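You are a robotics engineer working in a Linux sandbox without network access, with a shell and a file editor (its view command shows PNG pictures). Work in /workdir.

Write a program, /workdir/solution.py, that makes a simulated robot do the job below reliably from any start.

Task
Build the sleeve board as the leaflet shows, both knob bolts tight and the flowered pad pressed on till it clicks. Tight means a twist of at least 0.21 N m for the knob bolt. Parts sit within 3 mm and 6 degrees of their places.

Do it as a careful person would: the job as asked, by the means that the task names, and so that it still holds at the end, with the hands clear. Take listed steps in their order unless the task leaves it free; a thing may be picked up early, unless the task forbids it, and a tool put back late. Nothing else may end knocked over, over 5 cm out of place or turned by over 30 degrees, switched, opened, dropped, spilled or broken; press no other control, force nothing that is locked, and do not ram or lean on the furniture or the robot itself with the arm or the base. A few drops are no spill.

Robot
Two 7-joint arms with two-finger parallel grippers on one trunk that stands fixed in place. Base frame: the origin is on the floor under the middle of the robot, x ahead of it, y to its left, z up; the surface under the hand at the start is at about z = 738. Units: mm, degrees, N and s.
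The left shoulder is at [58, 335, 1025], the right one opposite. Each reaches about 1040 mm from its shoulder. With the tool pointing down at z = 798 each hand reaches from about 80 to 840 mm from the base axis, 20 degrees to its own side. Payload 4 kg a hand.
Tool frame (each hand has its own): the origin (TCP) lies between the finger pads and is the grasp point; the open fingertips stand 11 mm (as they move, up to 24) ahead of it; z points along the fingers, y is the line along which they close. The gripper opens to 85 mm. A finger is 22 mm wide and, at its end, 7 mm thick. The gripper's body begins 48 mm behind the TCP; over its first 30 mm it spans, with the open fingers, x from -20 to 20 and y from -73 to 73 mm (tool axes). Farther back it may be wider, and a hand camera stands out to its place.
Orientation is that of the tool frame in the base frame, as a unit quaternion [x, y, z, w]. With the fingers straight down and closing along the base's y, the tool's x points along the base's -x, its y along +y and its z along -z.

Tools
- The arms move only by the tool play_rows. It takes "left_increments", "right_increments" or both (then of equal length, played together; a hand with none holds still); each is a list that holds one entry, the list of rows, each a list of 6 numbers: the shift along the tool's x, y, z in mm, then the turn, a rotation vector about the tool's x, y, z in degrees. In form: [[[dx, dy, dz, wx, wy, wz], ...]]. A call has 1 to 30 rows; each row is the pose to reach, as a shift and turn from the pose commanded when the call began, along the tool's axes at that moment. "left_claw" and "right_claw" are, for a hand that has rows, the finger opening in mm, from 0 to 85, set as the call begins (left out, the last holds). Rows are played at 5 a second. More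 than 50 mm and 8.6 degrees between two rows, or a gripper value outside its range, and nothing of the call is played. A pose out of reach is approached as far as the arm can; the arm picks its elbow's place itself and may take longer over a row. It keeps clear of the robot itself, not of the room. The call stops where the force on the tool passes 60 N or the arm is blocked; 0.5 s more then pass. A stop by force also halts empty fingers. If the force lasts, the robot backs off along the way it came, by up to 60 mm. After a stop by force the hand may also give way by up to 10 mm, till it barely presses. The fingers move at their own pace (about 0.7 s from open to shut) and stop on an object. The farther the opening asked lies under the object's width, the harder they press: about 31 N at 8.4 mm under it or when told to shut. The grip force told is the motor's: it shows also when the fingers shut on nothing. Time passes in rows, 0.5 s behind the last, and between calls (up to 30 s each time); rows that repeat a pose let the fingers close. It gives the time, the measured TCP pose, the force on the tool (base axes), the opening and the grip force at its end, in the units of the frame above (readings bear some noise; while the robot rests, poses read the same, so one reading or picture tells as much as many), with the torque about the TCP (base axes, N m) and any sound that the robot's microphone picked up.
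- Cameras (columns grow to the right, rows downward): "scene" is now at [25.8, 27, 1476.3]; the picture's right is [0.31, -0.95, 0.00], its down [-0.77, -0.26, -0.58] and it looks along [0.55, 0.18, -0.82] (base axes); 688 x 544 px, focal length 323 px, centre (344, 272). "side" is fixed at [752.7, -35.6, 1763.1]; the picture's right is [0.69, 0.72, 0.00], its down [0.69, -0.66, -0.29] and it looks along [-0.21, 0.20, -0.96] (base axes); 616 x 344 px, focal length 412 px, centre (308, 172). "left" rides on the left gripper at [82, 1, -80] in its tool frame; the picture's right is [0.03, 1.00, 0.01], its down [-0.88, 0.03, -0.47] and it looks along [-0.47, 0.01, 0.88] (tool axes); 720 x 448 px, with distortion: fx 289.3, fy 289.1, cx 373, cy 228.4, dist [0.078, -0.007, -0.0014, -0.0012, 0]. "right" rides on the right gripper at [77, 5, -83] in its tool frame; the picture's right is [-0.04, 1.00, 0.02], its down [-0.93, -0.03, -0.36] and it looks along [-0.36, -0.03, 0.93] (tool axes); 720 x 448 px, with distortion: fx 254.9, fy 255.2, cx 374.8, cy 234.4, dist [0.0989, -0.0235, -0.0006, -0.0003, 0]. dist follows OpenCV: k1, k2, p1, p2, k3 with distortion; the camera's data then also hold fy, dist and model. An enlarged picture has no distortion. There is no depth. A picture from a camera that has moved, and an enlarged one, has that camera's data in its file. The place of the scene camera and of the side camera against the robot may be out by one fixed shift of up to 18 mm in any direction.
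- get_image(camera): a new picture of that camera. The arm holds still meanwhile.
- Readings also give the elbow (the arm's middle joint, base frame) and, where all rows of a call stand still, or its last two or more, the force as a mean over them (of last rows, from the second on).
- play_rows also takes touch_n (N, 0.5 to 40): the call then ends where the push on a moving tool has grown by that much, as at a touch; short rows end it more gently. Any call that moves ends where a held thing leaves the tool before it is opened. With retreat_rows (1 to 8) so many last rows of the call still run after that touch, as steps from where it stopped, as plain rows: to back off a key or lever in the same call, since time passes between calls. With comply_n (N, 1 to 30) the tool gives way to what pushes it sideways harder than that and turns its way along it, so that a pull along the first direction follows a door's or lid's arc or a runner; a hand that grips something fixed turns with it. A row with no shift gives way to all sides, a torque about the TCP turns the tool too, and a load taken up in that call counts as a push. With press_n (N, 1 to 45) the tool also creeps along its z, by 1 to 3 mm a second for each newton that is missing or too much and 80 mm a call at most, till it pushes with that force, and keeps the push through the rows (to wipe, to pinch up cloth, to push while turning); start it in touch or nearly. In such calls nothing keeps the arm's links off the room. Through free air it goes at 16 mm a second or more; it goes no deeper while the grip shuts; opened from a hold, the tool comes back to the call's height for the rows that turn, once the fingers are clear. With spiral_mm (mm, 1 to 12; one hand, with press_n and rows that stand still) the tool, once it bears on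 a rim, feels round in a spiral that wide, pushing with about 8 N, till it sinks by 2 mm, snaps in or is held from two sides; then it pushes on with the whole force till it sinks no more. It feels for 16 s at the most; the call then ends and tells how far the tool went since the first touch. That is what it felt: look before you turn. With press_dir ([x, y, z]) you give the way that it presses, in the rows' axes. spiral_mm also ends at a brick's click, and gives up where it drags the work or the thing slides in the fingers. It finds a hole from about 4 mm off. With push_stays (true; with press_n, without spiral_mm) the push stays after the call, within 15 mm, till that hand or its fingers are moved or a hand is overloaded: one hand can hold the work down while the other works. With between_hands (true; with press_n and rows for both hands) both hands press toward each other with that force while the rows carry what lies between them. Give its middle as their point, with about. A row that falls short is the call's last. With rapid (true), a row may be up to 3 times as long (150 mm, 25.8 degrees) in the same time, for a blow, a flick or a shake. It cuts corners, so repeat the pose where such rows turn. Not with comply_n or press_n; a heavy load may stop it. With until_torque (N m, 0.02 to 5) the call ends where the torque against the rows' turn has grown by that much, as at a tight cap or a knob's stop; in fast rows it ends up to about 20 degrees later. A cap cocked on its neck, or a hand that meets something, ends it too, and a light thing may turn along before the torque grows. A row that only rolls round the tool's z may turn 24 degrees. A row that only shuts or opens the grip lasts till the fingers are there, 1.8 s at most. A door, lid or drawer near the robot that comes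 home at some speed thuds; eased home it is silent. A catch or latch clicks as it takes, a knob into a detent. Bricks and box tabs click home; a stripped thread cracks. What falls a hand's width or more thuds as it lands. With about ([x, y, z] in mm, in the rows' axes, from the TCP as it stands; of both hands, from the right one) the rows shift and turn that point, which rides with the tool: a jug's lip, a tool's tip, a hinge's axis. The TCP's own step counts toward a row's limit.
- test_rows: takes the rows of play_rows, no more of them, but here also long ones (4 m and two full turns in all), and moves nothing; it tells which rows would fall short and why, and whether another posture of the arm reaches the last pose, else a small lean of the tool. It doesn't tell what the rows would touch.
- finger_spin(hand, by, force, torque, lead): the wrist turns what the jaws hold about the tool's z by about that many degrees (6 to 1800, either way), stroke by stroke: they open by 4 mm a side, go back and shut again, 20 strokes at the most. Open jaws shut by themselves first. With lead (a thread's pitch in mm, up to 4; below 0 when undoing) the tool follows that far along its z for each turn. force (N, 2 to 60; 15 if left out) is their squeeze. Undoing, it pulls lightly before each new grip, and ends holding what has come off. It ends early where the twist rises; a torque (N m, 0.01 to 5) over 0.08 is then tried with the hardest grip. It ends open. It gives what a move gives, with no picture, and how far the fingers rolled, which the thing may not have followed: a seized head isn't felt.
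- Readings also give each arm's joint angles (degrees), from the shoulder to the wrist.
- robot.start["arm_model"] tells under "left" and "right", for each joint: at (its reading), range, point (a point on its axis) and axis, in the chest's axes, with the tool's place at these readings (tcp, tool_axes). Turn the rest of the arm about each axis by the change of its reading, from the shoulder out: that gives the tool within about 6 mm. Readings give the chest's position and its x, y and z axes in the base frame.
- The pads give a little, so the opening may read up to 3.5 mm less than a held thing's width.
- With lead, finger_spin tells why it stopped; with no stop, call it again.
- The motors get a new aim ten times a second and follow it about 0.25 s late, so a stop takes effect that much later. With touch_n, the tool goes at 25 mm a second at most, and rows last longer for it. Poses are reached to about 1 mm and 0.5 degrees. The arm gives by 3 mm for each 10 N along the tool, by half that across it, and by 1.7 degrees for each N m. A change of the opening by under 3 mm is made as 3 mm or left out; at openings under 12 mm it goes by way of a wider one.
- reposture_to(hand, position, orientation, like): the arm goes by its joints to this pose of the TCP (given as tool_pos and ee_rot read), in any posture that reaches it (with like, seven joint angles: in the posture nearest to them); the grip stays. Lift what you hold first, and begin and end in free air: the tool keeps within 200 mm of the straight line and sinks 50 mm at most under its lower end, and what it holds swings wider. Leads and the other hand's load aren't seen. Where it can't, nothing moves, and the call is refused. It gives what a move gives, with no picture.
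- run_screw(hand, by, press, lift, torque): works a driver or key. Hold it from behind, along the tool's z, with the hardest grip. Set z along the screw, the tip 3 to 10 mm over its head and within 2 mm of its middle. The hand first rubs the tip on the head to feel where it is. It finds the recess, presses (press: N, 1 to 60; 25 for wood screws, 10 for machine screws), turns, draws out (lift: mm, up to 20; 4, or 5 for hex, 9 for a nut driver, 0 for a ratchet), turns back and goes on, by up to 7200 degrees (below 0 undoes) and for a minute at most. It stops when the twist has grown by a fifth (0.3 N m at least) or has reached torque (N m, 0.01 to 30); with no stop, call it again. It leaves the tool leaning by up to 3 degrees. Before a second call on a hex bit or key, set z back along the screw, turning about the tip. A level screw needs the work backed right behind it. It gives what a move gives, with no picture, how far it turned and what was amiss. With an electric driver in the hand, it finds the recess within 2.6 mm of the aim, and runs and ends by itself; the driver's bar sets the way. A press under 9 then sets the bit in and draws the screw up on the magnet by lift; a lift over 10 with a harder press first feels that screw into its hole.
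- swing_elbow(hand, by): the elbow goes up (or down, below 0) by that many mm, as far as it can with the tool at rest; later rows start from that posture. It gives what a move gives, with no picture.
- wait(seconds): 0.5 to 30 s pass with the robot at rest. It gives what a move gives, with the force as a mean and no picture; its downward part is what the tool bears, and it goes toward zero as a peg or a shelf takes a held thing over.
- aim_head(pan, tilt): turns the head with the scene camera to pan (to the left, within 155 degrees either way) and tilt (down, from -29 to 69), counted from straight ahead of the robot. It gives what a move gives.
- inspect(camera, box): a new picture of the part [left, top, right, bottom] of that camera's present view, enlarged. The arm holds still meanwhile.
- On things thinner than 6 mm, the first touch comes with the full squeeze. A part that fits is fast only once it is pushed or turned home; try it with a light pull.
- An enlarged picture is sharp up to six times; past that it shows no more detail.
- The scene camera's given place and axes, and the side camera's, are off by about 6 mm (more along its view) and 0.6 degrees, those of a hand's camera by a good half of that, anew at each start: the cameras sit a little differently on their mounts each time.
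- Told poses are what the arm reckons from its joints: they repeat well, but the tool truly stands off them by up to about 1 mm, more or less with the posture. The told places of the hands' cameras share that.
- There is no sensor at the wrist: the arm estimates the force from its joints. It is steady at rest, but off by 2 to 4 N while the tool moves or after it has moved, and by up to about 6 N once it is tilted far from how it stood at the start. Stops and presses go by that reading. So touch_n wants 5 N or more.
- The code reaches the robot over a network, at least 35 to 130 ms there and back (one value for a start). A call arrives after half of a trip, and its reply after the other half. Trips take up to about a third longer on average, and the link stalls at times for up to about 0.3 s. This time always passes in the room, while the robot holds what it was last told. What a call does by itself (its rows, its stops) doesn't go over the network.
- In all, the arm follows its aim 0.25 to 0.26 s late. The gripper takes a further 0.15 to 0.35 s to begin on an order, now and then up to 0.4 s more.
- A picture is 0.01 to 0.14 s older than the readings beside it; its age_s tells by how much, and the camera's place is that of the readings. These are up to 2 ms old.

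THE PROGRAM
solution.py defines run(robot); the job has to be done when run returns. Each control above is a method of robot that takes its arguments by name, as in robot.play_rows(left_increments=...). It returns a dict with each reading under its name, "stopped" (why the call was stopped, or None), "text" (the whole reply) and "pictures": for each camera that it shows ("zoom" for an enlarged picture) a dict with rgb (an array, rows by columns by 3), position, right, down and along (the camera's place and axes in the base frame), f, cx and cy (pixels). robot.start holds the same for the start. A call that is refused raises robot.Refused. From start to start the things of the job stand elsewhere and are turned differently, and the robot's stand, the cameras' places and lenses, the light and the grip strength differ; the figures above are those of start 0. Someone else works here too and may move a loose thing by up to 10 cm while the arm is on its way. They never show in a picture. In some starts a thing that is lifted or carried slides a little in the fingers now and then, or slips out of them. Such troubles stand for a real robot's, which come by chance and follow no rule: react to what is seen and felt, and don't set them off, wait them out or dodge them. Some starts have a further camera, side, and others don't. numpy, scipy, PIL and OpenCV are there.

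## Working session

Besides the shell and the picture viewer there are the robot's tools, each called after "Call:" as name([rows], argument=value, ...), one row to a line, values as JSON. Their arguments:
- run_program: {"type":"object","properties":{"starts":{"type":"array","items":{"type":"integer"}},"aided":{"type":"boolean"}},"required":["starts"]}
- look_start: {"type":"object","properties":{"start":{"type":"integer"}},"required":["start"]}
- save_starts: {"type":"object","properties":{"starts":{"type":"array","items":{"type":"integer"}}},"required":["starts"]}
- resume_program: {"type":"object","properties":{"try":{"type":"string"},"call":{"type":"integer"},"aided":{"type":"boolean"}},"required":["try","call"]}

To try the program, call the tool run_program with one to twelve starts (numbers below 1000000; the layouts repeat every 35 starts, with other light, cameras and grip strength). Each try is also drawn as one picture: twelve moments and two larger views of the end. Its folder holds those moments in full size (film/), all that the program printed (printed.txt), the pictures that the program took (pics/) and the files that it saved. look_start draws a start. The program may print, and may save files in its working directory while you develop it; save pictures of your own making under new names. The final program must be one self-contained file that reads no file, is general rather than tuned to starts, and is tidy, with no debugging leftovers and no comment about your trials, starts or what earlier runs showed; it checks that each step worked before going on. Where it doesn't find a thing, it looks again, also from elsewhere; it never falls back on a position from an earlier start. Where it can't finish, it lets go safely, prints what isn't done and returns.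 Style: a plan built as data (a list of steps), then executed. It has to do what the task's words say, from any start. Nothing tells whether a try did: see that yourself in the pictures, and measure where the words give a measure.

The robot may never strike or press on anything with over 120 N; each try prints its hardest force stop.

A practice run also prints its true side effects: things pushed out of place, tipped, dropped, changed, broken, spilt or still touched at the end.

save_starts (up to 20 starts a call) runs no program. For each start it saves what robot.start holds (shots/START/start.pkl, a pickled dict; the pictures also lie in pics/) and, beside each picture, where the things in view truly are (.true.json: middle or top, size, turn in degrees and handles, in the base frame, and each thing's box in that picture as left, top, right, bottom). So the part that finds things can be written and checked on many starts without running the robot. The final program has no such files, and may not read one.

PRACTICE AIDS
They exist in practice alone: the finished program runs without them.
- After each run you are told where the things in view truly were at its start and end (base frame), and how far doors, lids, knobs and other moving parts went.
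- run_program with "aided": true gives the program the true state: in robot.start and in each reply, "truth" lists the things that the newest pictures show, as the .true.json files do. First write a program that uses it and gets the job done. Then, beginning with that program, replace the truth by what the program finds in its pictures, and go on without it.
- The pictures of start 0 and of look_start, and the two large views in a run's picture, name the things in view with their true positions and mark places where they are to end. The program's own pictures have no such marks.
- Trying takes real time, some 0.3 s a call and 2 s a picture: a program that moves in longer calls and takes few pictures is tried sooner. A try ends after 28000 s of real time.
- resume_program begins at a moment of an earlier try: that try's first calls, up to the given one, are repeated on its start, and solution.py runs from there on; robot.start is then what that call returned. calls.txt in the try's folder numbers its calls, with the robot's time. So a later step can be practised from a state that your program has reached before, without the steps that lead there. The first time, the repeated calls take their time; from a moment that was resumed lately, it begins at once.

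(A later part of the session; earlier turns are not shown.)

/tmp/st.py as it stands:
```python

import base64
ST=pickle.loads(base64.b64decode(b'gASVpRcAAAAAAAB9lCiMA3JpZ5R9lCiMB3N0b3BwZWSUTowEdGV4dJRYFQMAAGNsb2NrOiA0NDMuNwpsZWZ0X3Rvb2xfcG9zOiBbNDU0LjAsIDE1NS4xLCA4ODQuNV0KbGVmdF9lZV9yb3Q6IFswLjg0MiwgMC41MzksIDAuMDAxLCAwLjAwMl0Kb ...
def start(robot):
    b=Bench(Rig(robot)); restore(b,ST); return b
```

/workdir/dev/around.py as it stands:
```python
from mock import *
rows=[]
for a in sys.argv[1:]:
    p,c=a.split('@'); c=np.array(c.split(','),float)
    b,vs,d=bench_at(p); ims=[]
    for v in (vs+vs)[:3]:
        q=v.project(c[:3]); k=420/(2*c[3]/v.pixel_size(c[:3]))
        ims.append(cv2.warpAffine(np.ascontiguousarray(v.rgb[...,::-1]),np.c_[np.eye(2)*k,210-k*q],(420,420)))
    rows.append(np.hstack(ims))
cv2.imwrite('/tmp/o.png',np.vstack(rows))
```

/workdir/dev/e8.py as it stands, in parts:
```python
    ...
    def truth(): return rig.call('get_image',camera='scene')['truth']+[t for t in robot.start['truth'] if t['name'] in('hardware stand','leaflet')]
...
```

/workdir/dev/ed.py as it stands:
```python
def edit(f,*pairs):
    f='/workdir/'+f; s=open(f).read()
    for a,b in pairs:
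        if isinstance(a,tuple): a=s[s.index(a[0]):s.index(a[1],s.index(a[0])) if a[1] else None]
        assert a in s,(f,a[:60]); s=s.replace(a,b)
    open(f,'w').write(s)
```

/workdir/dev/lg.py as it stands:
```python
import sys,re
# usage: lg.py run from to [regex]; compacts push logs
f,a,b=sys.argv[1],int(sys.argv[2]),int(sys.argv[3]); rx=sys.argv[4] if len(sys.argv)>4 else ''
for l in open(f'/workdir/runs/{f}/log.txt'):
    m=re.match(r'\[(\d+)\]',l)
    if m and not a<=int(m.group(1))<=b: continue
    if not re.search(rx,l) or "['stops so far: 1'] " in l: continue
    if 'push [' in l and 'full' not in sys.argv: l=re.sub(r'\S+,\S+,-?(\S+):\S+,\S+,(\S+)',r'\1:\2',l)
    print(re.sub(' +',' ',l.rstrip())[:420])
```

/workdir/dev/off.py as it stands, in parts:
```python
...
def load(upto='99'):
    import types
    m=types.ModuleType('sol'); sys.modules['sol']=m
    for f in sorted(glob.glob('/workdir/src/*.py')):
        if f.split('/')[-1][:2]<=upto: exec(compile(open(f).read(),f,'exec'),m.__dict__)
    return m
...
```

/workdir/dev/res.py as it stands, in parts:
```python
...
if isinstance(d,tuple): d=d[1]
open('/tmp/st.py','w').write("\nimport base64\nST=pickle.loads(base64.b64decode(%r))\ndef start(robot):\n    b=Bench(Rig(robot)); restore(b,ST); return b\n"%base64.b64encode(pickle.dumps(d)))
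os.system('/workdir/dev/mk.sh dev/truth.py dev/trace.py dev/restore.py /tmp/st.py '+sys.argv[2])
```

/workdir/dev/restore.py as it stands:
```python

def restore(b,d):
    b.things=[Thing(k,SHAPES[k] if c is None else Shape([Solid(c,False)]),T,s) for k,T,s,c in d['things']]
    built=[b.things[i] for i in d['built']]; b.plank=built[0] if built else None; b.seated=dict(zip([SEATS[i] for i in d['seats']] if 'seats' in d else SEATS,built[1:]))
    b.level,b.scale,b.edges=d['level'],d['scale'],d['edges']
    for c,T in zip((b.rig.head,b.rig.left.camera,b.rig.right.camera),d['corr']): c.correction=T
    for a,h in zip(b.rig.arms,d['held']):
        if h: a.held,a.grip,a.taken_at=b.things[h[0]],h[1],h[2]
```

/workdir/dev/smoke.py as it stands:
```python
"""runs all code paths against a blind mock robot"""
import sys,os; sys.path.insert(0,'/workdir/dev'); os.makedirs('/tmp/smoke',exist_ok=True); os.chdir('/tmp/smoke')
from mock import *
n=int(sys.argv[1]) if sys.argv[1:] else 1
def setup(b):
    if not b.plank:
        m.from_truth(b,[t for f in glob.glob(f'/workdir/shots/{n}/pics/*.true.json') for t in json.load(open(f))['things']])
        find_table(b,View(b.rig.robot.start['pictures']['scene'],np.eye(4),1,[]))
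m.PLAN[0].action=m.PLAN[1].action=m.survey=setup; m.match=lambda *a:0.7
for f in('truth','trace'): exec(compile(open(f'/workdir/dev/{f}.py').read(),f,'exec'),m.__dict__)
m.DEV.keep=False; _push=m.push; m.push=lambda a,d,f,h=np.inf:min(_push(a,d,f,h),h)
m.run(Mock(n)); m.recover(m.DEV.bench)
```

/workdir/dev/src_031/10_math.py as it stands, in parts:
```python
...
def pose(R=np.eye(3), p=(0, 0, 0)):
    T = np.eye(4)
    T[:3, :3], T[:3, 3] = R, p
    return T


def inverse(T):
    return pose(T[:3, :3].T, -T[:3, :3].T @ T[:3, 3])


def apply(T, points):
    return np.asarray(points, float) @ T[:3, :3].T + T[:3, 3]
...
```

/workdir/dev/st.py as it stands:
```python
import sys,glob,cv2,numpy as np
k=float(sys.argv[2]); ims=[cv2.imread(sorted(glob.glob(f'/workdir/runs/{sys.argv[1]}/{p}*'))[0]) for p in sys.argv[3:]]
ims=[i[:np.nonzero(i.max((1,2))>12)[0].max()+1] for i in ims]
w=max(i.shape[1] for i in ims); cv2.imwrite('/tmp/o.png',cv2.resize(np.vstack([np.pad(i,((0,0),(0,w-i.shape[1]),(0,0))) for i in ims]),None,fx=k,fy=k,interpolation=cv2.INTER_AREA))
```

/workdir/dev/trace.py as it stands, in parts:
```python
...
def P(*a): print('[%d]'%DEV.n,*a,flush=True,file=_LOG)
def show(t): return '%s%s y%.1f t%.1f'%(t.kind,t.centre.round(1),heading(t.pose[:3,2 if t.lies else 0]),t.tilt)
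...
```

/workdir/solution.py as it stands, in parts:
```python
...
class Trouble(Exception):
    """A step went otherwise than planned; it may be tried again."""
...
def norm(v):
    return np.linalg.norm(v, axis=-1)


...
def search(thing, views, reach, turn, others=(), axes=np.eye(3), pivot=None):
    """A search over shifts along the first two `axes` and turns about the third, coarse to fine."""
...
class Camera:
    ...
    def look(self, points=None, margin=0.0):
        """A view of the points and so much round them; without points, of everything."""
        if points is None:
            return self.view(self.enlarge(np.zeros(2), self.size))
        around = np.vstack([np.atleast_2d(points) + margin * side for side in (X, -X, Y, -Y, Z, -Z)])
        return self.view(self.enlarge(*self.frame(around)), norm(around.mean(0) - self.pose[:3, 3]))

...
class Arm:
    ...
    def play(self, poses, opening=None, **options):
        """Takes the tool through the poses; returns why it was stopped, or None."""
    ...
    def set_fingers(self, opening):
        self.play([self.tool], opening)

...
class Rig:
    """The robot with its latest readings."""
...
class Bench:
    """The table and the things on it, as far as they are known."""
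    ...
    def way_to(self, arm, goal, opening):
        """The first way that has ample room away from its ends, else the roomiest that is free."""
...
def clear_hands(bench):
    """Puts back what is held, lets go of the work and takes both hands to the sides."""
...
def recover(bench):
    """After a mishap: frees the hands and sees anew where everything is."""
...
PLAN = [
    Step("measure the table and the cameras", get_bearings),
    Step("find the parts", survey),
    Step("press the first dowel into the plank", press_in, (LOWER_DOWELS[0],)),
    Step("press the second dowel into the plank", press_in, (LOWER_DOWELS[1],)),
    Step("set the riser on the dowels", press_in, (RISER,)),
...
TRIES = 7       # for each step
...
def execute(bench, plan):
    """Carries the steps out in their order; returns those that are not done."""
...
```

```bash
cd /workdir && cat > dev/res2.py <<'E'
"""usage: res2.py 'RUN/stateglob=statement' ... -> solution.py for several resumes"""
import sys,pickle,base64,os,glob,re
L=[]
for a in sys.argv[1:]:
    g,code=a.split('=',1); p=sorted(glob.glob('/workdir/runs/'+g))[0]; d=pickle.load(open(p,'rb'))
    if isinstance(d,tuple): d=d[1]
    L.append((d,code)); print(p.split('/')[-2],int(re.search(r'\d{4}',os.path.basename(p))[0]),code)
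open('/tmp/st.py','w').write('''
import base64
STS=pickle.loads(base64.b64decode(%r))
def run(robot):
    d,code=min(STS,key=lambda x:abs(x[0]['rig']['clock']-robot.start['clock'])+sum(norm(np.subtract(x[0]['rig'][k],robot.start[k])) for k in ('left_tool_pos','right_tool_pos')))
    b=Bench(Rig(robot)); restore(b,d); print(code)
    try: exec(code,globals(),dict(b=b))
    except Exception as e: print('CRASH',repr(e)); P('CRASH',traceback.format_exc())
'''%base64.b64encode(pickle.dumps(L)))
os.system('/workdir/dev/mk.sh dev/truth.py dev/trace.py dev/restore.py dev/drop.py /tmp/st.py')
E
cat > dev/drop.py <<'E'

def only(b,seat,upset=True):
    if upset: recover(b)
    print('pending',len(execute(b,[s for s in PLAN if s.seats==(seat,)]))); clear_hands(b); b.rig.head.look()
def drops(b,seat,n,seed=0,far=18):
    global TRIES
    rng=np.random.default_rng(seed); left=[n]; f=Bench.travel; TRIES=n+4
    def travel(bench,arm,goal,*a):
        if arm.held and left[0] and sys._getframe(2).f_code.co_name!='clear_hands':
            left[0]-=1; way=bench.way_to(arm,goal,arm.opening); k=rng.integers(0,min(len(way),far))
            if k: arm.play(way[:k])
            P('dropping',show(arm.held)); arm.held=None; arm.play(way[k:k+3],85); arm.set_fingers(85)
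            raise Trouble('DROP')
        return f(bench,arm,goal,*a)
    Bench.travel=travel
    only(b,seat,False)
E
python3 dev/smoke.py 1 | tail -2; grep -c CRASH /tmp/smoke/log.txt
python3 dev/res2.py '031_start188/t0574*=only(b,BOLTS[1])' '031_start191/t0633*=only(b,BOLTS[1])' '031_start187/state*_10*=drops(b,BOLTS[0],8)' '031_start193/state*_08*=drops(b,WASHERS[0],8)' '031_start190/state*_13*=drops(b,PAD,6)' '031_start194/state*_04*=drops(b,RISER,6)'
```

```text
The sleeve board is built.
0
031_start188 574 only(b,BOLTS[1])
031_start191 633 only(b,BOLTS[1])
031_start187 460 drops(b,BOLTS[0],8)
031_start193 433 drops(b,WASHERS[0],8)
031_start190 782 drops(b,PAD,6)
031_start194 198 drops(b,RISER,6)
```

Call:
resume_program(try="031_start188", call=574)

```text
start 188: the program ran to its end; ended at 925 s after 123 calls; force stops 0; side effects: none; picture: runs/032_start188/film.png
truly, at the start (base frame, mm): base plank middle [503.0, 54.0, 741.0], turned -99.0 degrees; riser block middle [586.0, 346.0, 762.0], turned 175.0 degrees; tapered board middle [654.0, -22.0, 744.0], turned -102.0 degrees; dowel middle [429.0, -393.0, 752.0], turned -106.0 degrees; dowel middle [488.0, -60.0, 769.0], turned -164.0 degrees; dowel middle [299.0, -229.0, 752.0], turned 4.0 degrees; dowel middle [306.0, -94.0, 752.0], turned -134.0 degrees; washer middle [411.0, -248.0, 775.0], turned 82.0 degrees; washer middle [406.0, -316.0, 775.0], turned 66.0 degrees; flowered pad middle [364.0, 201.0, 741.0], turned 85.0 degrees; knob bolt middle [362.0, 17.0, 742.0], turned -180.0 degrees; knob bolt middle [359.0, -97.0, 742.0], turned -111.0 degrees; hardware stand middle [408.0, -282.0, 756.0], turned -95.0 degrees; leaflet middle [864.0, 71.0, 872.0], turned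 -97.0 degrees
truly, at the end (base frame, mm): base plank middle [503.0, 56.0, 741.0], turned -99.0 degrees; riser block middle [515.0, 135.0, 779.0], turned -99.0 degrees; tapered board middle [502.0, 56.0, 820.0], turned -99.0 degrees; dowel middle [507.0, 80.0, 756.0], turned -79.0 degrees; washer middle [525.0, 199.0, 825.0], turned 69.0 degrees; washer middle [516.0, 141.0, 825.0], turned 65.0 degrees; flowered pad middle [364.0, 201.0, 741.0], turned 85.0 degrees; knob bolt middle [516.0, 141.0, 796.0], turned 123.0 degrees; knob bolt middle [524.0, 199.0, 796.0], turned -144.0 degrees
only(b,BOLTS[1])
pending 0
```

Call:
resume_program(try="031_start191", call=633)

```text
start 191: the program ran to its end; ended at 1082 s after 153 calls; force stops 0; side effects: none; picture: runs/033_start191/film.png
truly, at the start (base frame, mm): base plank middle [398.0, 185.0, 742.0], turned -80.0 degrees; riser block middle [460.0, 561.0, 761.0], turned -61.0 degrees; tapered board middle [527.0, 287.0, 745.0], turned 93.0 degrees; dowel middle [317.0, 205.0, 752.0], turned 47.0 degrees; dowel middle [434.0, 189.0, 769.0], turned -66.0 degrees; dowel middle [450.0, -225.0, 752.0], turned 28.0 degrees; dowel middle [517.0, -263.0, 752.0], turned -37.0 degrees; washer middle [459.0, -94.0, 774.0], turned 88.0 degrees; washer middle [465.0, -160.0, 774.0], turned 118.0 degrees; flowered pad middle [307.0, 21.0, 742.0], turned -86.0 degrees; knob bolt middle [668.0, -228.0, 743.0], turned -76.0 degrees; knob bolt middle [414.0, -38.0, 743.0], turned -103.0 degrees; hardware stand middle [462.0, -127.0, 756.0], turned -84.0 degrees; leaflet middle [724.0, 311.0, 856.0], turned -84.0 degrees
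truly, at the end (base frame, mm): base plank middle [397.0, 186.0, 742.0], turned -80.0 degrees; riser block middle [384.0, 262.0, 778.0], turned -80.0 degrees; tapered board middle [397.0, 186.0, 817.0], turned -80.0 degrees; dowel middle [378.0, 296.0, 800.0], turned 57.0 degrees; dowel middle [393.0, 209.0, 800.0], turned 175.0 degrees; dowel middle [393.0, 209.0, 756.0], turned 50.0 degrees; dowel middle [378.0, 296.0, 756.0], turned 12.0 degrees; washer middle [383.0, 269.0, 823.0], turned 73.0 degrees; washer middle [374.0, 324.0, 823.0], turned 118.0 degrees; flowered pad middle [307.0, 21.0, 742.0], turned -86.0 degrees; knob bolt middle [373.0, 324.0, 796.0], turned -23.0 degrees; knob bolt middle [383.0, 268.0, 796.0], turned 133.0 degrees
only(b,BOLTS[1])
put the second knob bolt in: the bolt slipped out of the fingers
pending 0
```

Call:
resume_program(try="031_start187", call=460)

```text
start 187: the program ran to its end; ended at 1017 s after 414 calls; force stops 0; side effects: none; picture: runs/034_start187/film.png
truly, at the start (base frame, mm): base plank middle [541.0, 19.0, 749.0], turned -102.0 degrees; riser block middle [471.0, 420.0, 769.0], turned -107.0 degrees; tapered board middle [698.0, 103.0, 752.0], turned -113.0 degrees; dowel middle [476.0, 0.0, 760.0], turned -145.0 degrees; dowel middle [505.0, -11.0, 777.0], turned -140.0 degrees; dowel middle [571.0, -148.0, 760.0], turned 107.0 degrees; dowel middle [520.0, -122.0, 777.0], turned 51.0 degrees; washer middle [421.0, -327.0, 782.0], turned 93.0 degrees; washer middle [425.0, -392.0, 782.0], turned 76.0 degrees; flowered pad middle [401.0, 103.0, 749.0], turned -106.0 degrees; knob bolt middle [581.0, -221.0, 750.0], turned -124.0 degrees; knob bolt middle [574.0,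 -328.0, 750.0], turned -67.0 degrees; hardware stand middle [423.0, -360.0, 763.0], turned -87.0 degrees
truly, at the end (base frame, mm): base plank middle [539.0, 20.0, 749.0], turned -102.0 degrees; riser block middle [557.0, 96.0, 786.0], turned -102.0 degrees; tapered board middle [540.0, 20.0, 825.0], turned -102.0 degrees; dowel middle [563.0, 130.0, 763.0], turned 57.0 degrees; washer middle [557.0, 102.0, 831.0], turned 92.0 degrees; washer middle [569.0, 159.0, 831.0], turned -131.0 degrees; flowered pad middle [401.0, 103.0, 749.0], turned -106.0 degrees; knob bolt middle [558.0, -244.0, 750.0], turned 143.0 degrees; knob bolt middle [459.0, 10.0, 791.0], turned 72.0 degrees; hardware stand middle [423.0, -360.0, 763.0], turned -87.0 degrees
drops(b,BOLTS[0],8)
put the first knob bolt in: DROP
put the first knob bolt in: DROP
put the first knob bolt in: DROP
put the first knob bolt in: DROP
put the first knob bolt in: DROP
put the first knob bolt in: DROP
put the first knob bolt in: DROP
put the first knob bolt in: DROP
put the first knob bolt in: the table is not in view
put the first knob bolt in: the plank is not to be seen
put the first knob bolt in: the plank is not to be seen
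put the first knob bolt in: the plank is not to be seen
pending 1
```

Call:
resume_program(try="031_start193", call=433)

```text
start 193: the program ran to its end; ended at 1209 s after 425 calls; force stops 0; side effects: none; picture: runs/035_start193/film.png
truly, at the start (base frame, mm): base plank middle [554.0, 152.0, 750.0], turned -98.0 degrees; riser block middle [668.0, 439.0, 771.0], turned 94.0 degrees; tapered board middle [688.0, 87.0, 753.0], turned -88.0 degrees; dowel middle [336.0, 76.0, 761.0], turned 130.0 degrees; dowel middle [390.0, -132.0, 761.0], turned 25.0 degrees; dowel middle [358.0, -259.0, 761.0], turned 63.0 degrees; dowel middle [589.0, -191.0, 761.0], turned 156.0 degrees; washer middle [488.0, -159.0, 784.0], turned -102.0 degrees; washer middle [474.0, -227.0, 784.0], turned -107.0 degrees; flowered pad middle [435.0, 215.0, 750.0], turned -106.0 degrees; knob bolt middle [393.0, -189.0, 767.0], turned -154.0 degrees; knob bolt middle [396.0, -21.0, 751.0], turned 159.0 degrees; hardware stand middle [481.0, -193.0, 765.0], turned -102.0 degrees
truly, at the end (base frame, mm): base plank middle [554.0, 152.0, 750.0], turned -99.0 degrees; riser block middle [567.0, 232.0, 788.0], turned -99.0 degrees; tapered board middle [555.0, 152.0, 830.0], turned -98.0 degrees; dowel middle [572.0, 269.0, 811.0], turned 37.0 degrees; dowel middle [558.0, 176.0, 765.0], turned 62.0 degrees; dowel middle [559.0, 176.0, 811.0], turned 157.0 degrees; washer middle [570.0, 267.0, 835.0], turned -104.0 degrees; washer middle [524.0, 5.0, 835.0], turned -105.0 degrees; flowered pad middle [435.0, 215.0, 750.0], turned -106.0 degrees; knob bolt middle [393.0, -189.0, 767.0], turned -155.0 degrees; knob bolt middle [396.0, -21.0, 751.0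], turned 159.0 degrees
drops(b,WASHERS[0],8)
lay the first washer on its hole: DROP
lay the first washer on its hole: DROP
lay the first washer on its hole: the fingers missed the washer
lay the first washer on its hole: the fingers missed the washer
lay the first washer on its hole: the fingers missed the washer
lay the first washer on its hole: the fingers missed the washer
lay the first washer on its hole: the fingers missed the washer
lay the first washer on its hole: DROP
lay the first washer on its hole: the work is not where it was seen
solution.py:404: RuntimeWarning: overflow encountered in cast
  hull = cv2.convexHull(self.project(corners).astype(np.float32), returnPoints=False)
lay the first washer on its hole: the plank is not to be seen
solution.py:890: RuntimeWarning: overflow encountered in matmul
  move = to @ inverse(part.pose)
solution.py:892: RuntimeWarning: overflow encountered in matmul
  member.pose = move @ member.pose
solution.py:892: RuntimeWarning: invalid value encountered in matmul
  member.pose = move @ member.pose
solution.py:463: RuntimeWarning: overflow encountered in matmul
  moves = poses @ inverse(thing.pose)
lay the first washer on its hole: cannot convert float NaN to integer
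lay the first washer on its hole: the plank is not to be seen
pending 1
```

Call:
resume_program(try="031_start190", call=782)

```text
start 190: the program ran to its end; ended at 1607 s after 239 calls; force stops 0; side effects: none; picture: runs/036_start190/film.png
truly, at the start (base frame, mm): base plank middle [500.0, -12.0, 757.0], turned -102.0 degrees; riser block middle [373.0, 34.0, 777.0], turned -115.0 degrees; tapered board middle [674.0, 52.0, 760.0], turned 76.0 degrees; dowel middle [405.0, -205.0, 767.0], turned -96.0 degrees; dowel middle [415.0, 297.0, 784.0], turned 162.0 degrees; dowel middle [404.0, 391.0, 784.0], turned 159.0 degrees; dowel middle [401.0, -114.0, 767.0], turned -8.0 degrees; washer middle [484.0, -262.0, 790.0], turned -124.0 degrees; washer middle [465.0, -326.0, 790.0], turned 78.0 degrees; flowered pad middle [394.0, 280.0, 757.0], turned 80.0 degrees; knob bolt middle [628.0, -344.0, 758.0], turned -106.0 degrees; knob bolt middle [358.0, -308.0, 758.0], turned -158.0 degrees; hardware stand middle [475.0, -294.0, 771.0], turned -106.0 degrees
truly, at the end (base frame, mm): base plank middle [499.0, -10.0, 757.0], turned -100.0 degrees; riser block middle [512.0, 67.0, 794.0], turned -101.0 degrees; tapered board middle [497.0, -11.0, 834.0], turned -101.0 degrees; dowel middle [502.0, 13.0, 816.0], turned -95.0 degrees; dowel middle [518.0, 101.0, 816.0], turned -7.0 degrees; washer middle [514.0, 73.0, 839.0], turned -127.0 degrees; washer middle [524.0, 130.0, 839.0], turned 125.0 degrees; flowered pad middle [429.0, 188.0, 803.0], turned 121.0 degrees; knob bolt middle [524.0, 130.0, 805.0], turned 159.0 degrees; knob bolt middle [514.0, 74.0, 805.0], turned 1.0 degrees
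drops(b,PAD,6)
press the pad on till it clicks: DROP
press the pad on till it clicks: no hand reaches the pad to press on it
press the pad on till it clicks: no hand reaches the pad to press on it
press the pad on till it clicks: no hand reaches the pad to press on it
press the pad on till it clicks: no hand reaches the pad to press on it
press the pad on till it clicks: the pad is not where it was seen
press the pad on till it clicks: the pad is not where it was seen
press the pad on till it clicks: the pad is not where it was seen
press the pad on till it clicks: the work is not where it was seen
solution.py:404: RuntimeWarning: overflow encountered in cast
  hull = cv2.convexHull(self.project(corners).astype(np.float32), returnPoints=False)
  s = (x.conj() * x).real
solution.py:344: RuntimeWarning: invalid value encountered in multiply
  return np.array([loop[side] + unit(sides[side]) * (along - run[side])[:, None], unit(sides[side])])
solution.py:892: RuntimeWarning: overflow encountered in matmul
  member.pose = move @ member.pose
solution.py:49: RuntimeWarning: invalid value encountered in matmul
  return pose(T[:3, :3].T, -T[:3, :3].T @ T[:3, 3])
solution.py:53: RuntimeWarning: invalid value encountered in add
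  return np.asarray(points, float) @ T[:3, :3].T + T[:3, 3]
solution.py:53: RuntimeWarning: invalid value encountered in matmul
  return np.asarray(points, float) @ T[:3, :3].T + T[:3, 3]
solution.py:171: RuntimeWarning: invalid value encountered in subtract
  hidden = norm(np.cross(unit(points - eye), self.centre - eye)) < self.radius - skin
solution.py:167: RuntimeWarning: invalid value encountered in matmul
  return points @ self.planes[:, :3].T + self.planes[:, 3]
solution.py:890: RuntimeWarning: invalid value encountered in matmul
  move = to @ inverse(part.pose)
solution.py:892: RuntimeWarning: invalid value encountered in matmul
  member.pose = move @ member.pose
press the pad on till it clicks: cannot convert float NaN to integer
pending 1
```

Call:
resume_program(try="031_start194", call=198)

```text
start 194: the program ran to its end; ended at 1104 s after 547 calls; force stops 0; side effects: none; picture: runs/037_start194/film.png
truly, at the start (base frame, mm): base plank middle [550.0, -59.0, 740.0], turned -86.0 degrees; riser block middle [436.0, 278.0, 760.0], turned 151.0 degrees; tapered board middle [683.0, 66.0, 743.0], turned -67.0 degrees; dowel middle [350.0, -84.0, 751.0], turned 4.0 degrees; dowel middle [683.0, -442.0, 751.0], turned 140.0 degrees; dowel middle [574.0, -253.0, 751.0], turned 82.0 degrees; dowel middle [383.0, -27.0, 768.0], turned 129.0 degrees; washer middle [569.0, -339.0, 773.0], turned -50.0 degrees; washer middle [585.0, -403.0, 773.0], turned -79.0 degrees; flowered pad middle [387.0, 63.0, 740.0], turned -93.0 degrees; knob bolt middle [439.0, -302.0, 741.0], turned -16.0 degrees; knob bolt middle [452.0, -160.0, 741.0], turned 174.0 degrees; hardware stand middle [577.0, -371.0, 755.0], turned -76.0 degrees
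truly, at the end (base frame, mm): base plank middle [550.0, -59.0, 740.0], turned -86.0 degrees; riser block middle [457.0, 104.0, 753.0], turned -93.0 degrees; tapered board middle [683.0, 66.0, 743.0], turned -67.0 degrees; dowel middle [350.0, -84.0, 751.0], turned 4.0 degrees; dowel middle [548.0, -35.0, 755.0], turned 138.0 degrees; dowel middle [574.0, -253.0, 751.0], turned 82.0 degrees; dowel middle [542.0, 55.0, 755.0], turned 136.0 degrees; washer middle [569.0, -339.0, 773.0], turned -50.0 degrees; washer middle [585.0, -403.0, 773.0], turned -79.0 degrees; flowered pad middle [375.0, 66.0, 740.0], turned -99.0 degrees; knob bolt middle [439.0, -302.0, 741.0], turned -16.0 degrees; knob bolt middle [452.0, -160.0, 741.0], turned 174.0 degrees
drops(b,RISER,6)
set the riser on the dowels: DROP
set the riser on the dowels: DROP
set the riser on the dowels: the riser is not where it was seen
set the riser on the dowels: DROP
set the riser on the dowels: no riser is to be seen
set the riser on the dowels: no riser is to be seen
set the riser on the dowels: the plank is not to be seen
solution.py:404: RuntimeWarning: overflow encountered in cast
  hull = cv2.convexHull(self.project(corners).astype(np.float32), returnPoints=False)
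solution.py:49: RuntimeWarning: overflow encountered in matmul
  return pose(T[:3, :3].T, -T[:3, :3].T @ T[:3, 3])
solution.py:171: RuntimeWarning: invalid value encountered in subtract
  hidden = norm(np.cross(unit(points - eye), self.centre - eye)) < self.radius - skin
solution.py:167: RuntimeWarning: invalid value encountered in matmul
  return points @ self.planes[:, :3].T + self.planes[:, 3]
solution.py:892: RuntimeWarning: overflow encountered in matmul
  member.pose = move @ member.pose
solution.py:53: RuntimeWarning: invalid value encountered in matmul
  return np.asarray(points, float) @ T[:3, :3].T + T[:3, 3]
solution.py:383: RuntimeWarning: invalid value encountered in matmul
  local = (points - self.eye) @ self.pose[:3, :3]
solution.py:384: RuntimeWarning: invalid value encountered in divide
  return local[..., :2] / np.maximum(local[..., 2:], 5) * self.f + self.middle
solution.py:339: RuntimeWarning: invalid value encountered in subtract
  sides = np.roll(loop, -1, axis=0) - loop
set the riser on the dowels: cannot convert float NaN to integer
solution.py:49: RuntimeWarning: invalid value encountered in matmul
  return pose(T[:3, :3].T, -T[:3, :3].T @ T[:3, 3])
solution.py:890: RuntimeWarning: invalid value encountered in matmul
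  move = to @ inverse(part.pose)
solution.py:892: RuntimeWarning: invalid value encountered in matmul
  member.pose = move @ member.pose
solution.py:63: RuntimeWarning: invalid value encountered in matmul
  return pose(R, about - R @ about) @ T
solution.py:463: RuntimeWarning: invalid value encountered in matmul
  moves = poses @ inverse(thing.pose)
set the riser on the dowels: cannot convert float NaN to integer
set the riser on the dowels: the plank is not to be seen
pending 1
```

```bash
cd /workdir && cat > /tmp/e.py <<'E'
from ed import edit
edit('src/10_math.py',('''def inverse(T):
    return pose(T[:3, :3].T, -T[:3, :3].T @ T[:3, 3])


''',''))
E
dev/py /tmp/e.py; sed -n 1,30p src/10_math.py; for p in 032_start188 033_start191 034_start187 035_start193 036_start190 037_start194; do cp runs/031_${p#*_}/start.pkl runs/$p/; done; dev/py dev/lg.py 035_start193 0 330 'dropping|locate|picked|push|TROUBLE' | cut -c1-220; dev/py dev/lg.py 033_start191 0 330 'dropping|locate|picked|TROUBLE|left the' | cut -c1-200
```

```text
"""Builds the sleeve board: dowels, riser, dowels, board, washers, knob bolts, pad.

Every part has a wire model that is fitted to the edges in the pictures. The job is the list
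PLAN at the end of this file; each step is carried out, checked and, if need be, tried again.
Lengths are in mm, angles in degrees, poses are 4 x 4 matrices in the robot's base frame.
"""
import functools
import itertools
from dataclasses import dataclass

import cv2
import numpy as np
from scipy.spatial import ConvexHull
from scipy.spatial.transform import Rotation

X, Y, Z = np.eye(3)


class Trouble(Exception):
    """A step went otherwise than planned; it may be tried again."""


# ---------------------------------------------------------------- geometry

def norm(v):
    return np.linalg.norm(v, axis=-1)


def unit(v):
    v = np.asarray(v, float)
[6] locate washer[ 489.1 -159.6 784. ] y5.8 t0.0 m0.93 0.95 0.88
[12] picked washer left cost 0.0 lean 0 open 23.5 of 23.8 F 34.7
[13] dropping washer[545.3 138.5 870.6] y5.8 t0.1
[15] TROUBLE DROP | drops only bring travel 85.0 85.0
[43] locate washer[ 474.5 -226.7 784.3] y-2.1 t0.0 m0.92 0.95 0.88
[48] picked washer left cost 0.3 lean 0 open 22.0 of 23.8 F 35.2
[49] dropping washer[514.1 -20.6 870.4] y-2.2 t0.2
[51] TROUBLE DROP | drops only bring travel 85.0 85.0
[78] locate washer[521.6 12.8 835.5] y3.6 t0.0 m0.92 0.89 0.96
[82] locate washer[521.7 12.7 835.6] y2.4 t0.0 m0.92 0.82 0.95 0.95
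[92] push [5 3] [1.2 0.2 2.3] 0.8:2 2.1:2 4.4:2 4.2:2 5.1:2 5.0:2
[93] TROUBLE the fingers missed the washer | drops only bring fetch pick 0.0 85.0
[122] locate washer[522.1 12.1 835.5] y1.0 t0.0 m0.92 0.87 0.96
[126] locate washer[521.9 11.9 835.6] y0.3 t0.0 m0.91 0.80 0.96 0.92
[136] push [5 3] [ 2. -0.7 0.3] 1.6:1 2.7:1 4.9:2 4.7:2
[137] TROUBLE the fingers missed the washer | drops only bring fetch pick 0.0 85.0
[166] locate washer[523.1 9.4 835.4] y5.5 t0.0 m0.92 0.88 0.96
[170] locate washer[523.1 9. 835.5] y2.7 t0.0 m0.93 0.82 0.95 0.99
[181] push [5 3] [ 0.9 -0.8 1.2] 1.3:2 3.3:1 4.1:1 5.2:2 5.1:2
[182] TROUBLE the fingers missed the washer | drops only bring fetch pick 0.0 85.0
[211] locate washer[523.2 8.8 835.4] y-4.5 t0.0 m0.91 0.87 0.95
[215] locate washer[523.2 8.6 835.5] y-0.2 t0.0 m0.92 0.82 0.95 0.95
[224] push [5 3] [ 1.5 -1.4 0.8] 1.1:1 3.3:2 4.2:2 5.0:1 4.9:1
[225] TROUBLE the fingers missed the washer | drops only bring fetch pick 0.0 85.0
[254] locate washer[554.4 175.9 835.5] y-1.2 t0.0 m0.92 0.89 0.96
[258] locate washer[524.1 7.4 835.5] y7.1 t0.0 m0.92 0.88 0.95
[262] locate washer[524.1 7.1 835.5] y6.6 t0.0 m0.93 0.82 0.97 0.97
[273] push [5 3] [0.6 0.4 1.7] 2.2:2 3.1:2 4.8:3 4.8:3
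[274] TROUBLE the fingers missed the washer | drops only bring fetch pick 0.0 85.0
[304] locate bolt[ 392.8 -189. 767.3] y6.3 t62.9 m0.82 0.88 0.87 0.50
[310] locate washer[554.2 175.7 835.5] y-4.8 t0.0 m0.94 0.88 0.96 0.95
[319] push [5 3] [ 2.2 -0.4 2. ] 1.1:2 1.2:6 1.4:5
[321] picked washer left cost 1.4 lean 0 open 23.5 of 23.8 F 34.8
[322] dropping washer[566.3 238.2 870.7] y-4.9 t0.1
[324] TROUBLE DROP | drops only bring travel 85.0 85.0
 relocate_work(bench, views[0])
 File "solution.py", line 1605, in relocate_work
[36] locate bolt[522.5 88.7 783.3] y-21.2 t179.9 m0.95 0.96 0.94
[41] picked bolt left cost 0.1 lean 45 open 5.2 of 5.3 F 35.1 {'makeshift': True}
[51] locate bolt[532.2 33.1 742.9] y-85.6 t82.2 m0.40 0.53 0.24 0.43
[57] picked bolt right cost 0.5 lean 30 open 27.2 of 27.1 F 38.2
[58] ! play_rows ['heard: thud', 'stopped in row 16 (right hand): the held thing left the tool; the commanded pose is now the measured one']
[58] TROUBLE the bolt slipped out of the fingers | only bring travel play 18.8 0.0
[92] locate bolt[571.9 59.6 742.9] y-143.2 t82.2 m0.75 0.93 0.68 0.76
[99] picked bolt left cost 1.2 lean 30 open 27.6 of 27.1 F 37.9
```

```bash
cd /workdir && cat > /tmp/e.py <<'E'
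from ed import edit
edit('src/10_math.py',('import numpy as np\n','import numpy as np\nfrom numpy.linalg import inv as inverse\n'))
E
dev/py /tmp/e.py; sed -n 30,110p src/10_math.py; dev/py dev/lg.py 036_start190 0 200 'dropping|locate|picked|stock' | cut -c1-200;  dev/py dev/lg.py 037_start194 0 220 'dropping|locate|picked|stock' | cut -c1-200; ls runs/037_start194/stock* | head -5;  ls runs/036_start190/stock* | head -3
```

```text
def unit(v):
    v = np.asarray(v, float)
    return v / np.maximum(norm(v), 1e-9)[..., None]


def rot(vector):
    return cv2.Rodrigues(np.radians(np.asarray(vector, float)))[0]


def rotvec(R):
    return Rotation.from_matrix(R[:3, :3]).as_rotvec(degrees=True)


def pose(R=np.eye(3), p=(0, 0, 0)):
    T = np.eye(4)
    T[:3, :3], T[:3, 3] = R, p
    return T


def apply(T, points):
    return np.asarray(points, float) @ T[:3, :3].T + T[:3, 3]


def shifted(T, by):
    return pose(T[:3, :3], T[:3, 3] + by)


def turned(T, vector, about):
    """T turned by a rotation vector round the point `about`."""
    R = rot(vector)
    return pose(R, about - R @ about) @ T


def apart(a, b):
    """How much two poses differ; a degree counts as 2 mm."""
    return norm(a[:3, 3] - b[:3, 3]) + 2 * norm(rotvec(inverse(a) @ b))


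def heading(v):
    return np.degrees(np.arctan2(v[1], v[0]))


def towards(angle):
    return np.array([np.cos(np.radians(angle)), np.sin(np.radians(angle)), 0])


def wrap(angle):
    return (angle + 180) % 360 - 180


def angle_between(a, b):
    return np.degrees(np.arccos(np.clip(unit(a) @ unit(b), -1, 1)))


def swing(a, b):
    """The shortest turn that takes direction a to direction b."""
    return unit(np.cross(a, b)) * angle_between(a, b)


def flat(x, y, z, yaw=0.0):
    return pose(rot(Z * yaw), (x, y, z))


def downward(yaw, lean=(0, 0, 0)):
    """Tool axes: fingers down, camera side at `yaw`, then leant by a level rotation vector."""
    return rot(lean) @ rot(Z * yaw) @ np.diag([1.0, -1, -1])


def yaw_and_lean(T):
    lean = swing(-Z, T[:3, 2])
    return heading(rot(-lean) @ T[:3, 0]), lean


def spread(limit, step):
    """Values from -limit to limit, the small ones first."""
    count = int(limit / step + 1e-6)
    return sorted(np.arange(-count, count + 1) * float(step), key=abs)
[8] locate pad[395.4 282.9 757.7] y80.1 t0.1 m0.98 1.00 0.97 0.99
[8] locate pad[395.4 282.9 757.7] y80.1 t0.1 m0.98 1.00 0.97 0.99
[15] picked pad left cost 0.5 lean 0 open 52.4 of 51.1 F 37.6
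[16] dropping pad[415. 180.6 933.4] y134.1 t0.1
[41] stock stand[ 476. -294.2 768.7] y-106.2 t0.2 pad[475.7 -4.1 758.6] y-102.5 t8.3 | lacking [] 0
[44] locate pad[471.8 -23.3 758.7] y-103.0 t7.2 m0.82 0.89 0.70 0.90
[44] locate pad[471.8 -23.3 758.7] y-103.0 t7.2 m0.82 0.89 0.70 0.90
[64] stock stand[ 476. -294.2 768.8] y-106.2 t0.2 pad[467.1 -71.6 759.3] y-2.9 t17.9 | lacking [] 0
[67] locate pad[467.2 -71.6 759.8] y-2.1 t15.2 m0.79 0.00 0.69 0.00
[67] locate pad[467.2 -71.6 759.8] y-2.1 t15.2 m0.79 0.00 0.69 0.00
[87] stock stand[ 476. -294.2 768.8] y-106.2 t0.2 pad[467.3 -71.7 759.8] y-1.1 t16.2 | lacking [] 0
[90] locate pad[469. -72.3 758.7] y79.9 t13.3 m0.74 0.92 0.50 0.00
[90] locate pad[469. -72.3 758.7] y79.9 t13.3 m0.74 0.92 0.50 0.00
[110] stock stand[ 476. -294.3 768.8] y-106.2 t0.2 pad[477.7 6.5 758.5] y-102.8 t8.9 | lacking [] 0
[113] locate pad[474.3 -9.1 759.2] y-103.0 t8.9 m0.77 0.82 0.64 0.87
[113] locate pad[474.3 -9.1 759.2] y-103.0 t8.9 m0.77 0.82 0.64 0.87
[133] stock stand[ 476.3 -294.4 768.8] y-106.2 t0.2 pad[417.4 138.2 757.4] y127.0 t0.0 | lacking [] 0
[138] locate pad[398.1 154.6 757.4] y120.0 t0.0 m0.20 0.19 0.20 0.19
[138] locate pad[398.1 154.6 757.4] y120.0 t0.0 m0.20 0.19 0.20 0.19
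[161] stock stand[ 476.1 -294.2 768.8] y-106.2 t0.2 pad[434.8 168.7 757.4] y118.4 t0.0 | lacking [] 0
[165] locate pad[425.8 180.8 757.4] y116.4 t0.0 m0.45 0.22 0.51 0.61
[165] locate pad[425.8 180.8 757.4] y116.4 t0.0 m0.45 0.22 0.51 0.61
[187] stock stand[ 476.4 -294.9 768.8] y-106.2 t0.2 pad[435. 169.4 757.4] y118.3 t0.0 | lacking [] 0
[191] locate pad[427. 178.3 757.4] y116.3 t0.0 m0.47 0.24 0.54 0.61
[191] locate pad[427. 178.3 757.4] y116.3 t0.0 m0.47 0.24 0.54 0.61
 relocate_work(bench, views[0])
 File "solution.py", line 1605, in relocate_work
[10] locate riser[436.4 278.2 759.7] y150.6 t0.1 m1.00 1.00 0.99 1.00
[10] locate riser[436.4 278.2 759.7] y150.6 t0.1 m1.00 1.00 0.99 1.00
[15] picked riser left cost 0.2 lean 0 open 41.2 of 41.3 F 34.2
[16] dropping riser[498.4 130.3 854.7] y-139.1 t0.3
[41] stock board[683.7 65.9 742.4] y-67.6 t0.1 riser[507.6 110. 776.6] y-127.3 t0.1 stand[ 577.2 -372.3 751.1] y-75.5 t0.2 pad[387.8 63.2 739.9] y-92.7 t0.0 washer[ 569.2 -340.1 772.5] y0.0 t0.0 dowel
[47] locate washer[ 585. -403. 772.6] y-2.6 t0.0 m0.88 0.93 0.88 0.82
[52] locate bolt[ 439.2 -302. 740.6] y98.5 t82.2 m0.68 0.64 0.86 0.51
[63] locate riser[506.6 109.7 776.6] y-127.3 t0.1 m0.97 1.00 0.95 0.98
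[63] locate riser[506.6 109.7 776.6] y-127.3 t0.1 m0.97 1.00 0.95 0.98
[69] picked riser right cost 0.0 lean 0 open 41.2 of 41.3 F 34.2
[70] dropping riser[512.9 94.8 854.9] y179.6 t0.4
[95] stock board[683.6 65.7 742.5] y-67.5 t0.1 riser[519.8 101.2 759.8] y-166.7 t0.1 stand[ 577.3 -372.2 751.1] y-75.5 t0.2 pad[387.9 63.2 739.9] y-92.7 t0.0 washer[ 569.4 -339.8 772.5] y-0.0 t0.0 dow
[101] locate washer[ 584.9 -403. 772.5] y-3.3 t0.0 m0.89 0.92 0.88 0.83
[105] locate bolt[ 439.1 -302. 740.6] y98.4 t82.2 m0.76 0.56 0.96
[115] locate riser[517.3 99.3 759.8] y-166.9 t0.1 m0.23 0.34 0.08 0.30
[115] locate riser[517.3 99.3 759.8] y-166.9 t0.1 m0.23 0.34 0.08 0.30
[139] stock board[683.8 65.8 742.5] y-67.6 t0.1 riser[506.7 98.8 776.8] y-167.0 t0.2 stand[ 577.2 -372.3 751.1] y-75.6 t0.2 pad[387.9 63.3 739.9] y-92.7 t0.0 washer[ 569.1 -340.2 772.5] y0.0 t0.0 dowe
[145] locate bolt[ 438.9 -301.7 740.6] y98.3 t82.2 m0.78 0.64 0.96 0.67
[150] locate washer[ 585.1 -402.9 772.6] y-4.1 t0.0 m0.90 0.95 0.88 0.84
[160] locate riser[505.9 98.5 776.8] y-166.9 t0.2 m0.97 0.99 0.98 0.95
[160] locate riser[505.9 98.5 776.8] y-166.9 t0.2 m0.97 0.99 0.98 0.95
[165] picked riser right cost 0.1 lean 0 open 41.2 of 41.3 F 34.3
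[166] dropping riser[525.7 58.7 852.5] y-126.5 t0.4
[192] stock board[683.8 65.8 742.5] y-67.5 t0.1 stand[ 577.4 -371.9 751.1] y-75.5 t0.2 pad[375.1 65.7 739.9] y-99.1 t0.1 washer[ 569.5 -339.8 772.5] y0.0 t0.0 dowel[349.7 -84.7 750.2] y-0.0 t0.0 dowel
[198] locate bolt[ 439.1 -302. 740.7] y98.5 t82.2 m0.81 0.64 0.96 0.93
[203] locate washer[ 585. -403. 772.5] y-4.8 t0.0 m0.89 0.94 0.88 0.84
[215] stock | lacking ['riser'] 0
 relocate_work(bench, views[0])
 File "solution.py", line 1605, in relocate_work
 relocate_work(bench, views[0])
 File "solution.py", line 1603, in relocate_work
runs/037_start194/stock0041.pkl
runs/037_start194/stock0095.pkl
runs/037_start194/stock0139.pkl
runs/037_start194/stock0192.pkl
runs/037_start194/stock0215.pkl
runs/036_start190/stock0041.pkl
runs/036_start190/stock0064.pkl
runs/036_start190/stock0087.pkl
```

```bash
cd /workdir && dev/py dev/around.py '036_start190/stock0041*@429,188,803,200' '037_start194/stock0192*@457,104,753,170'
```

```text
(no output)
```

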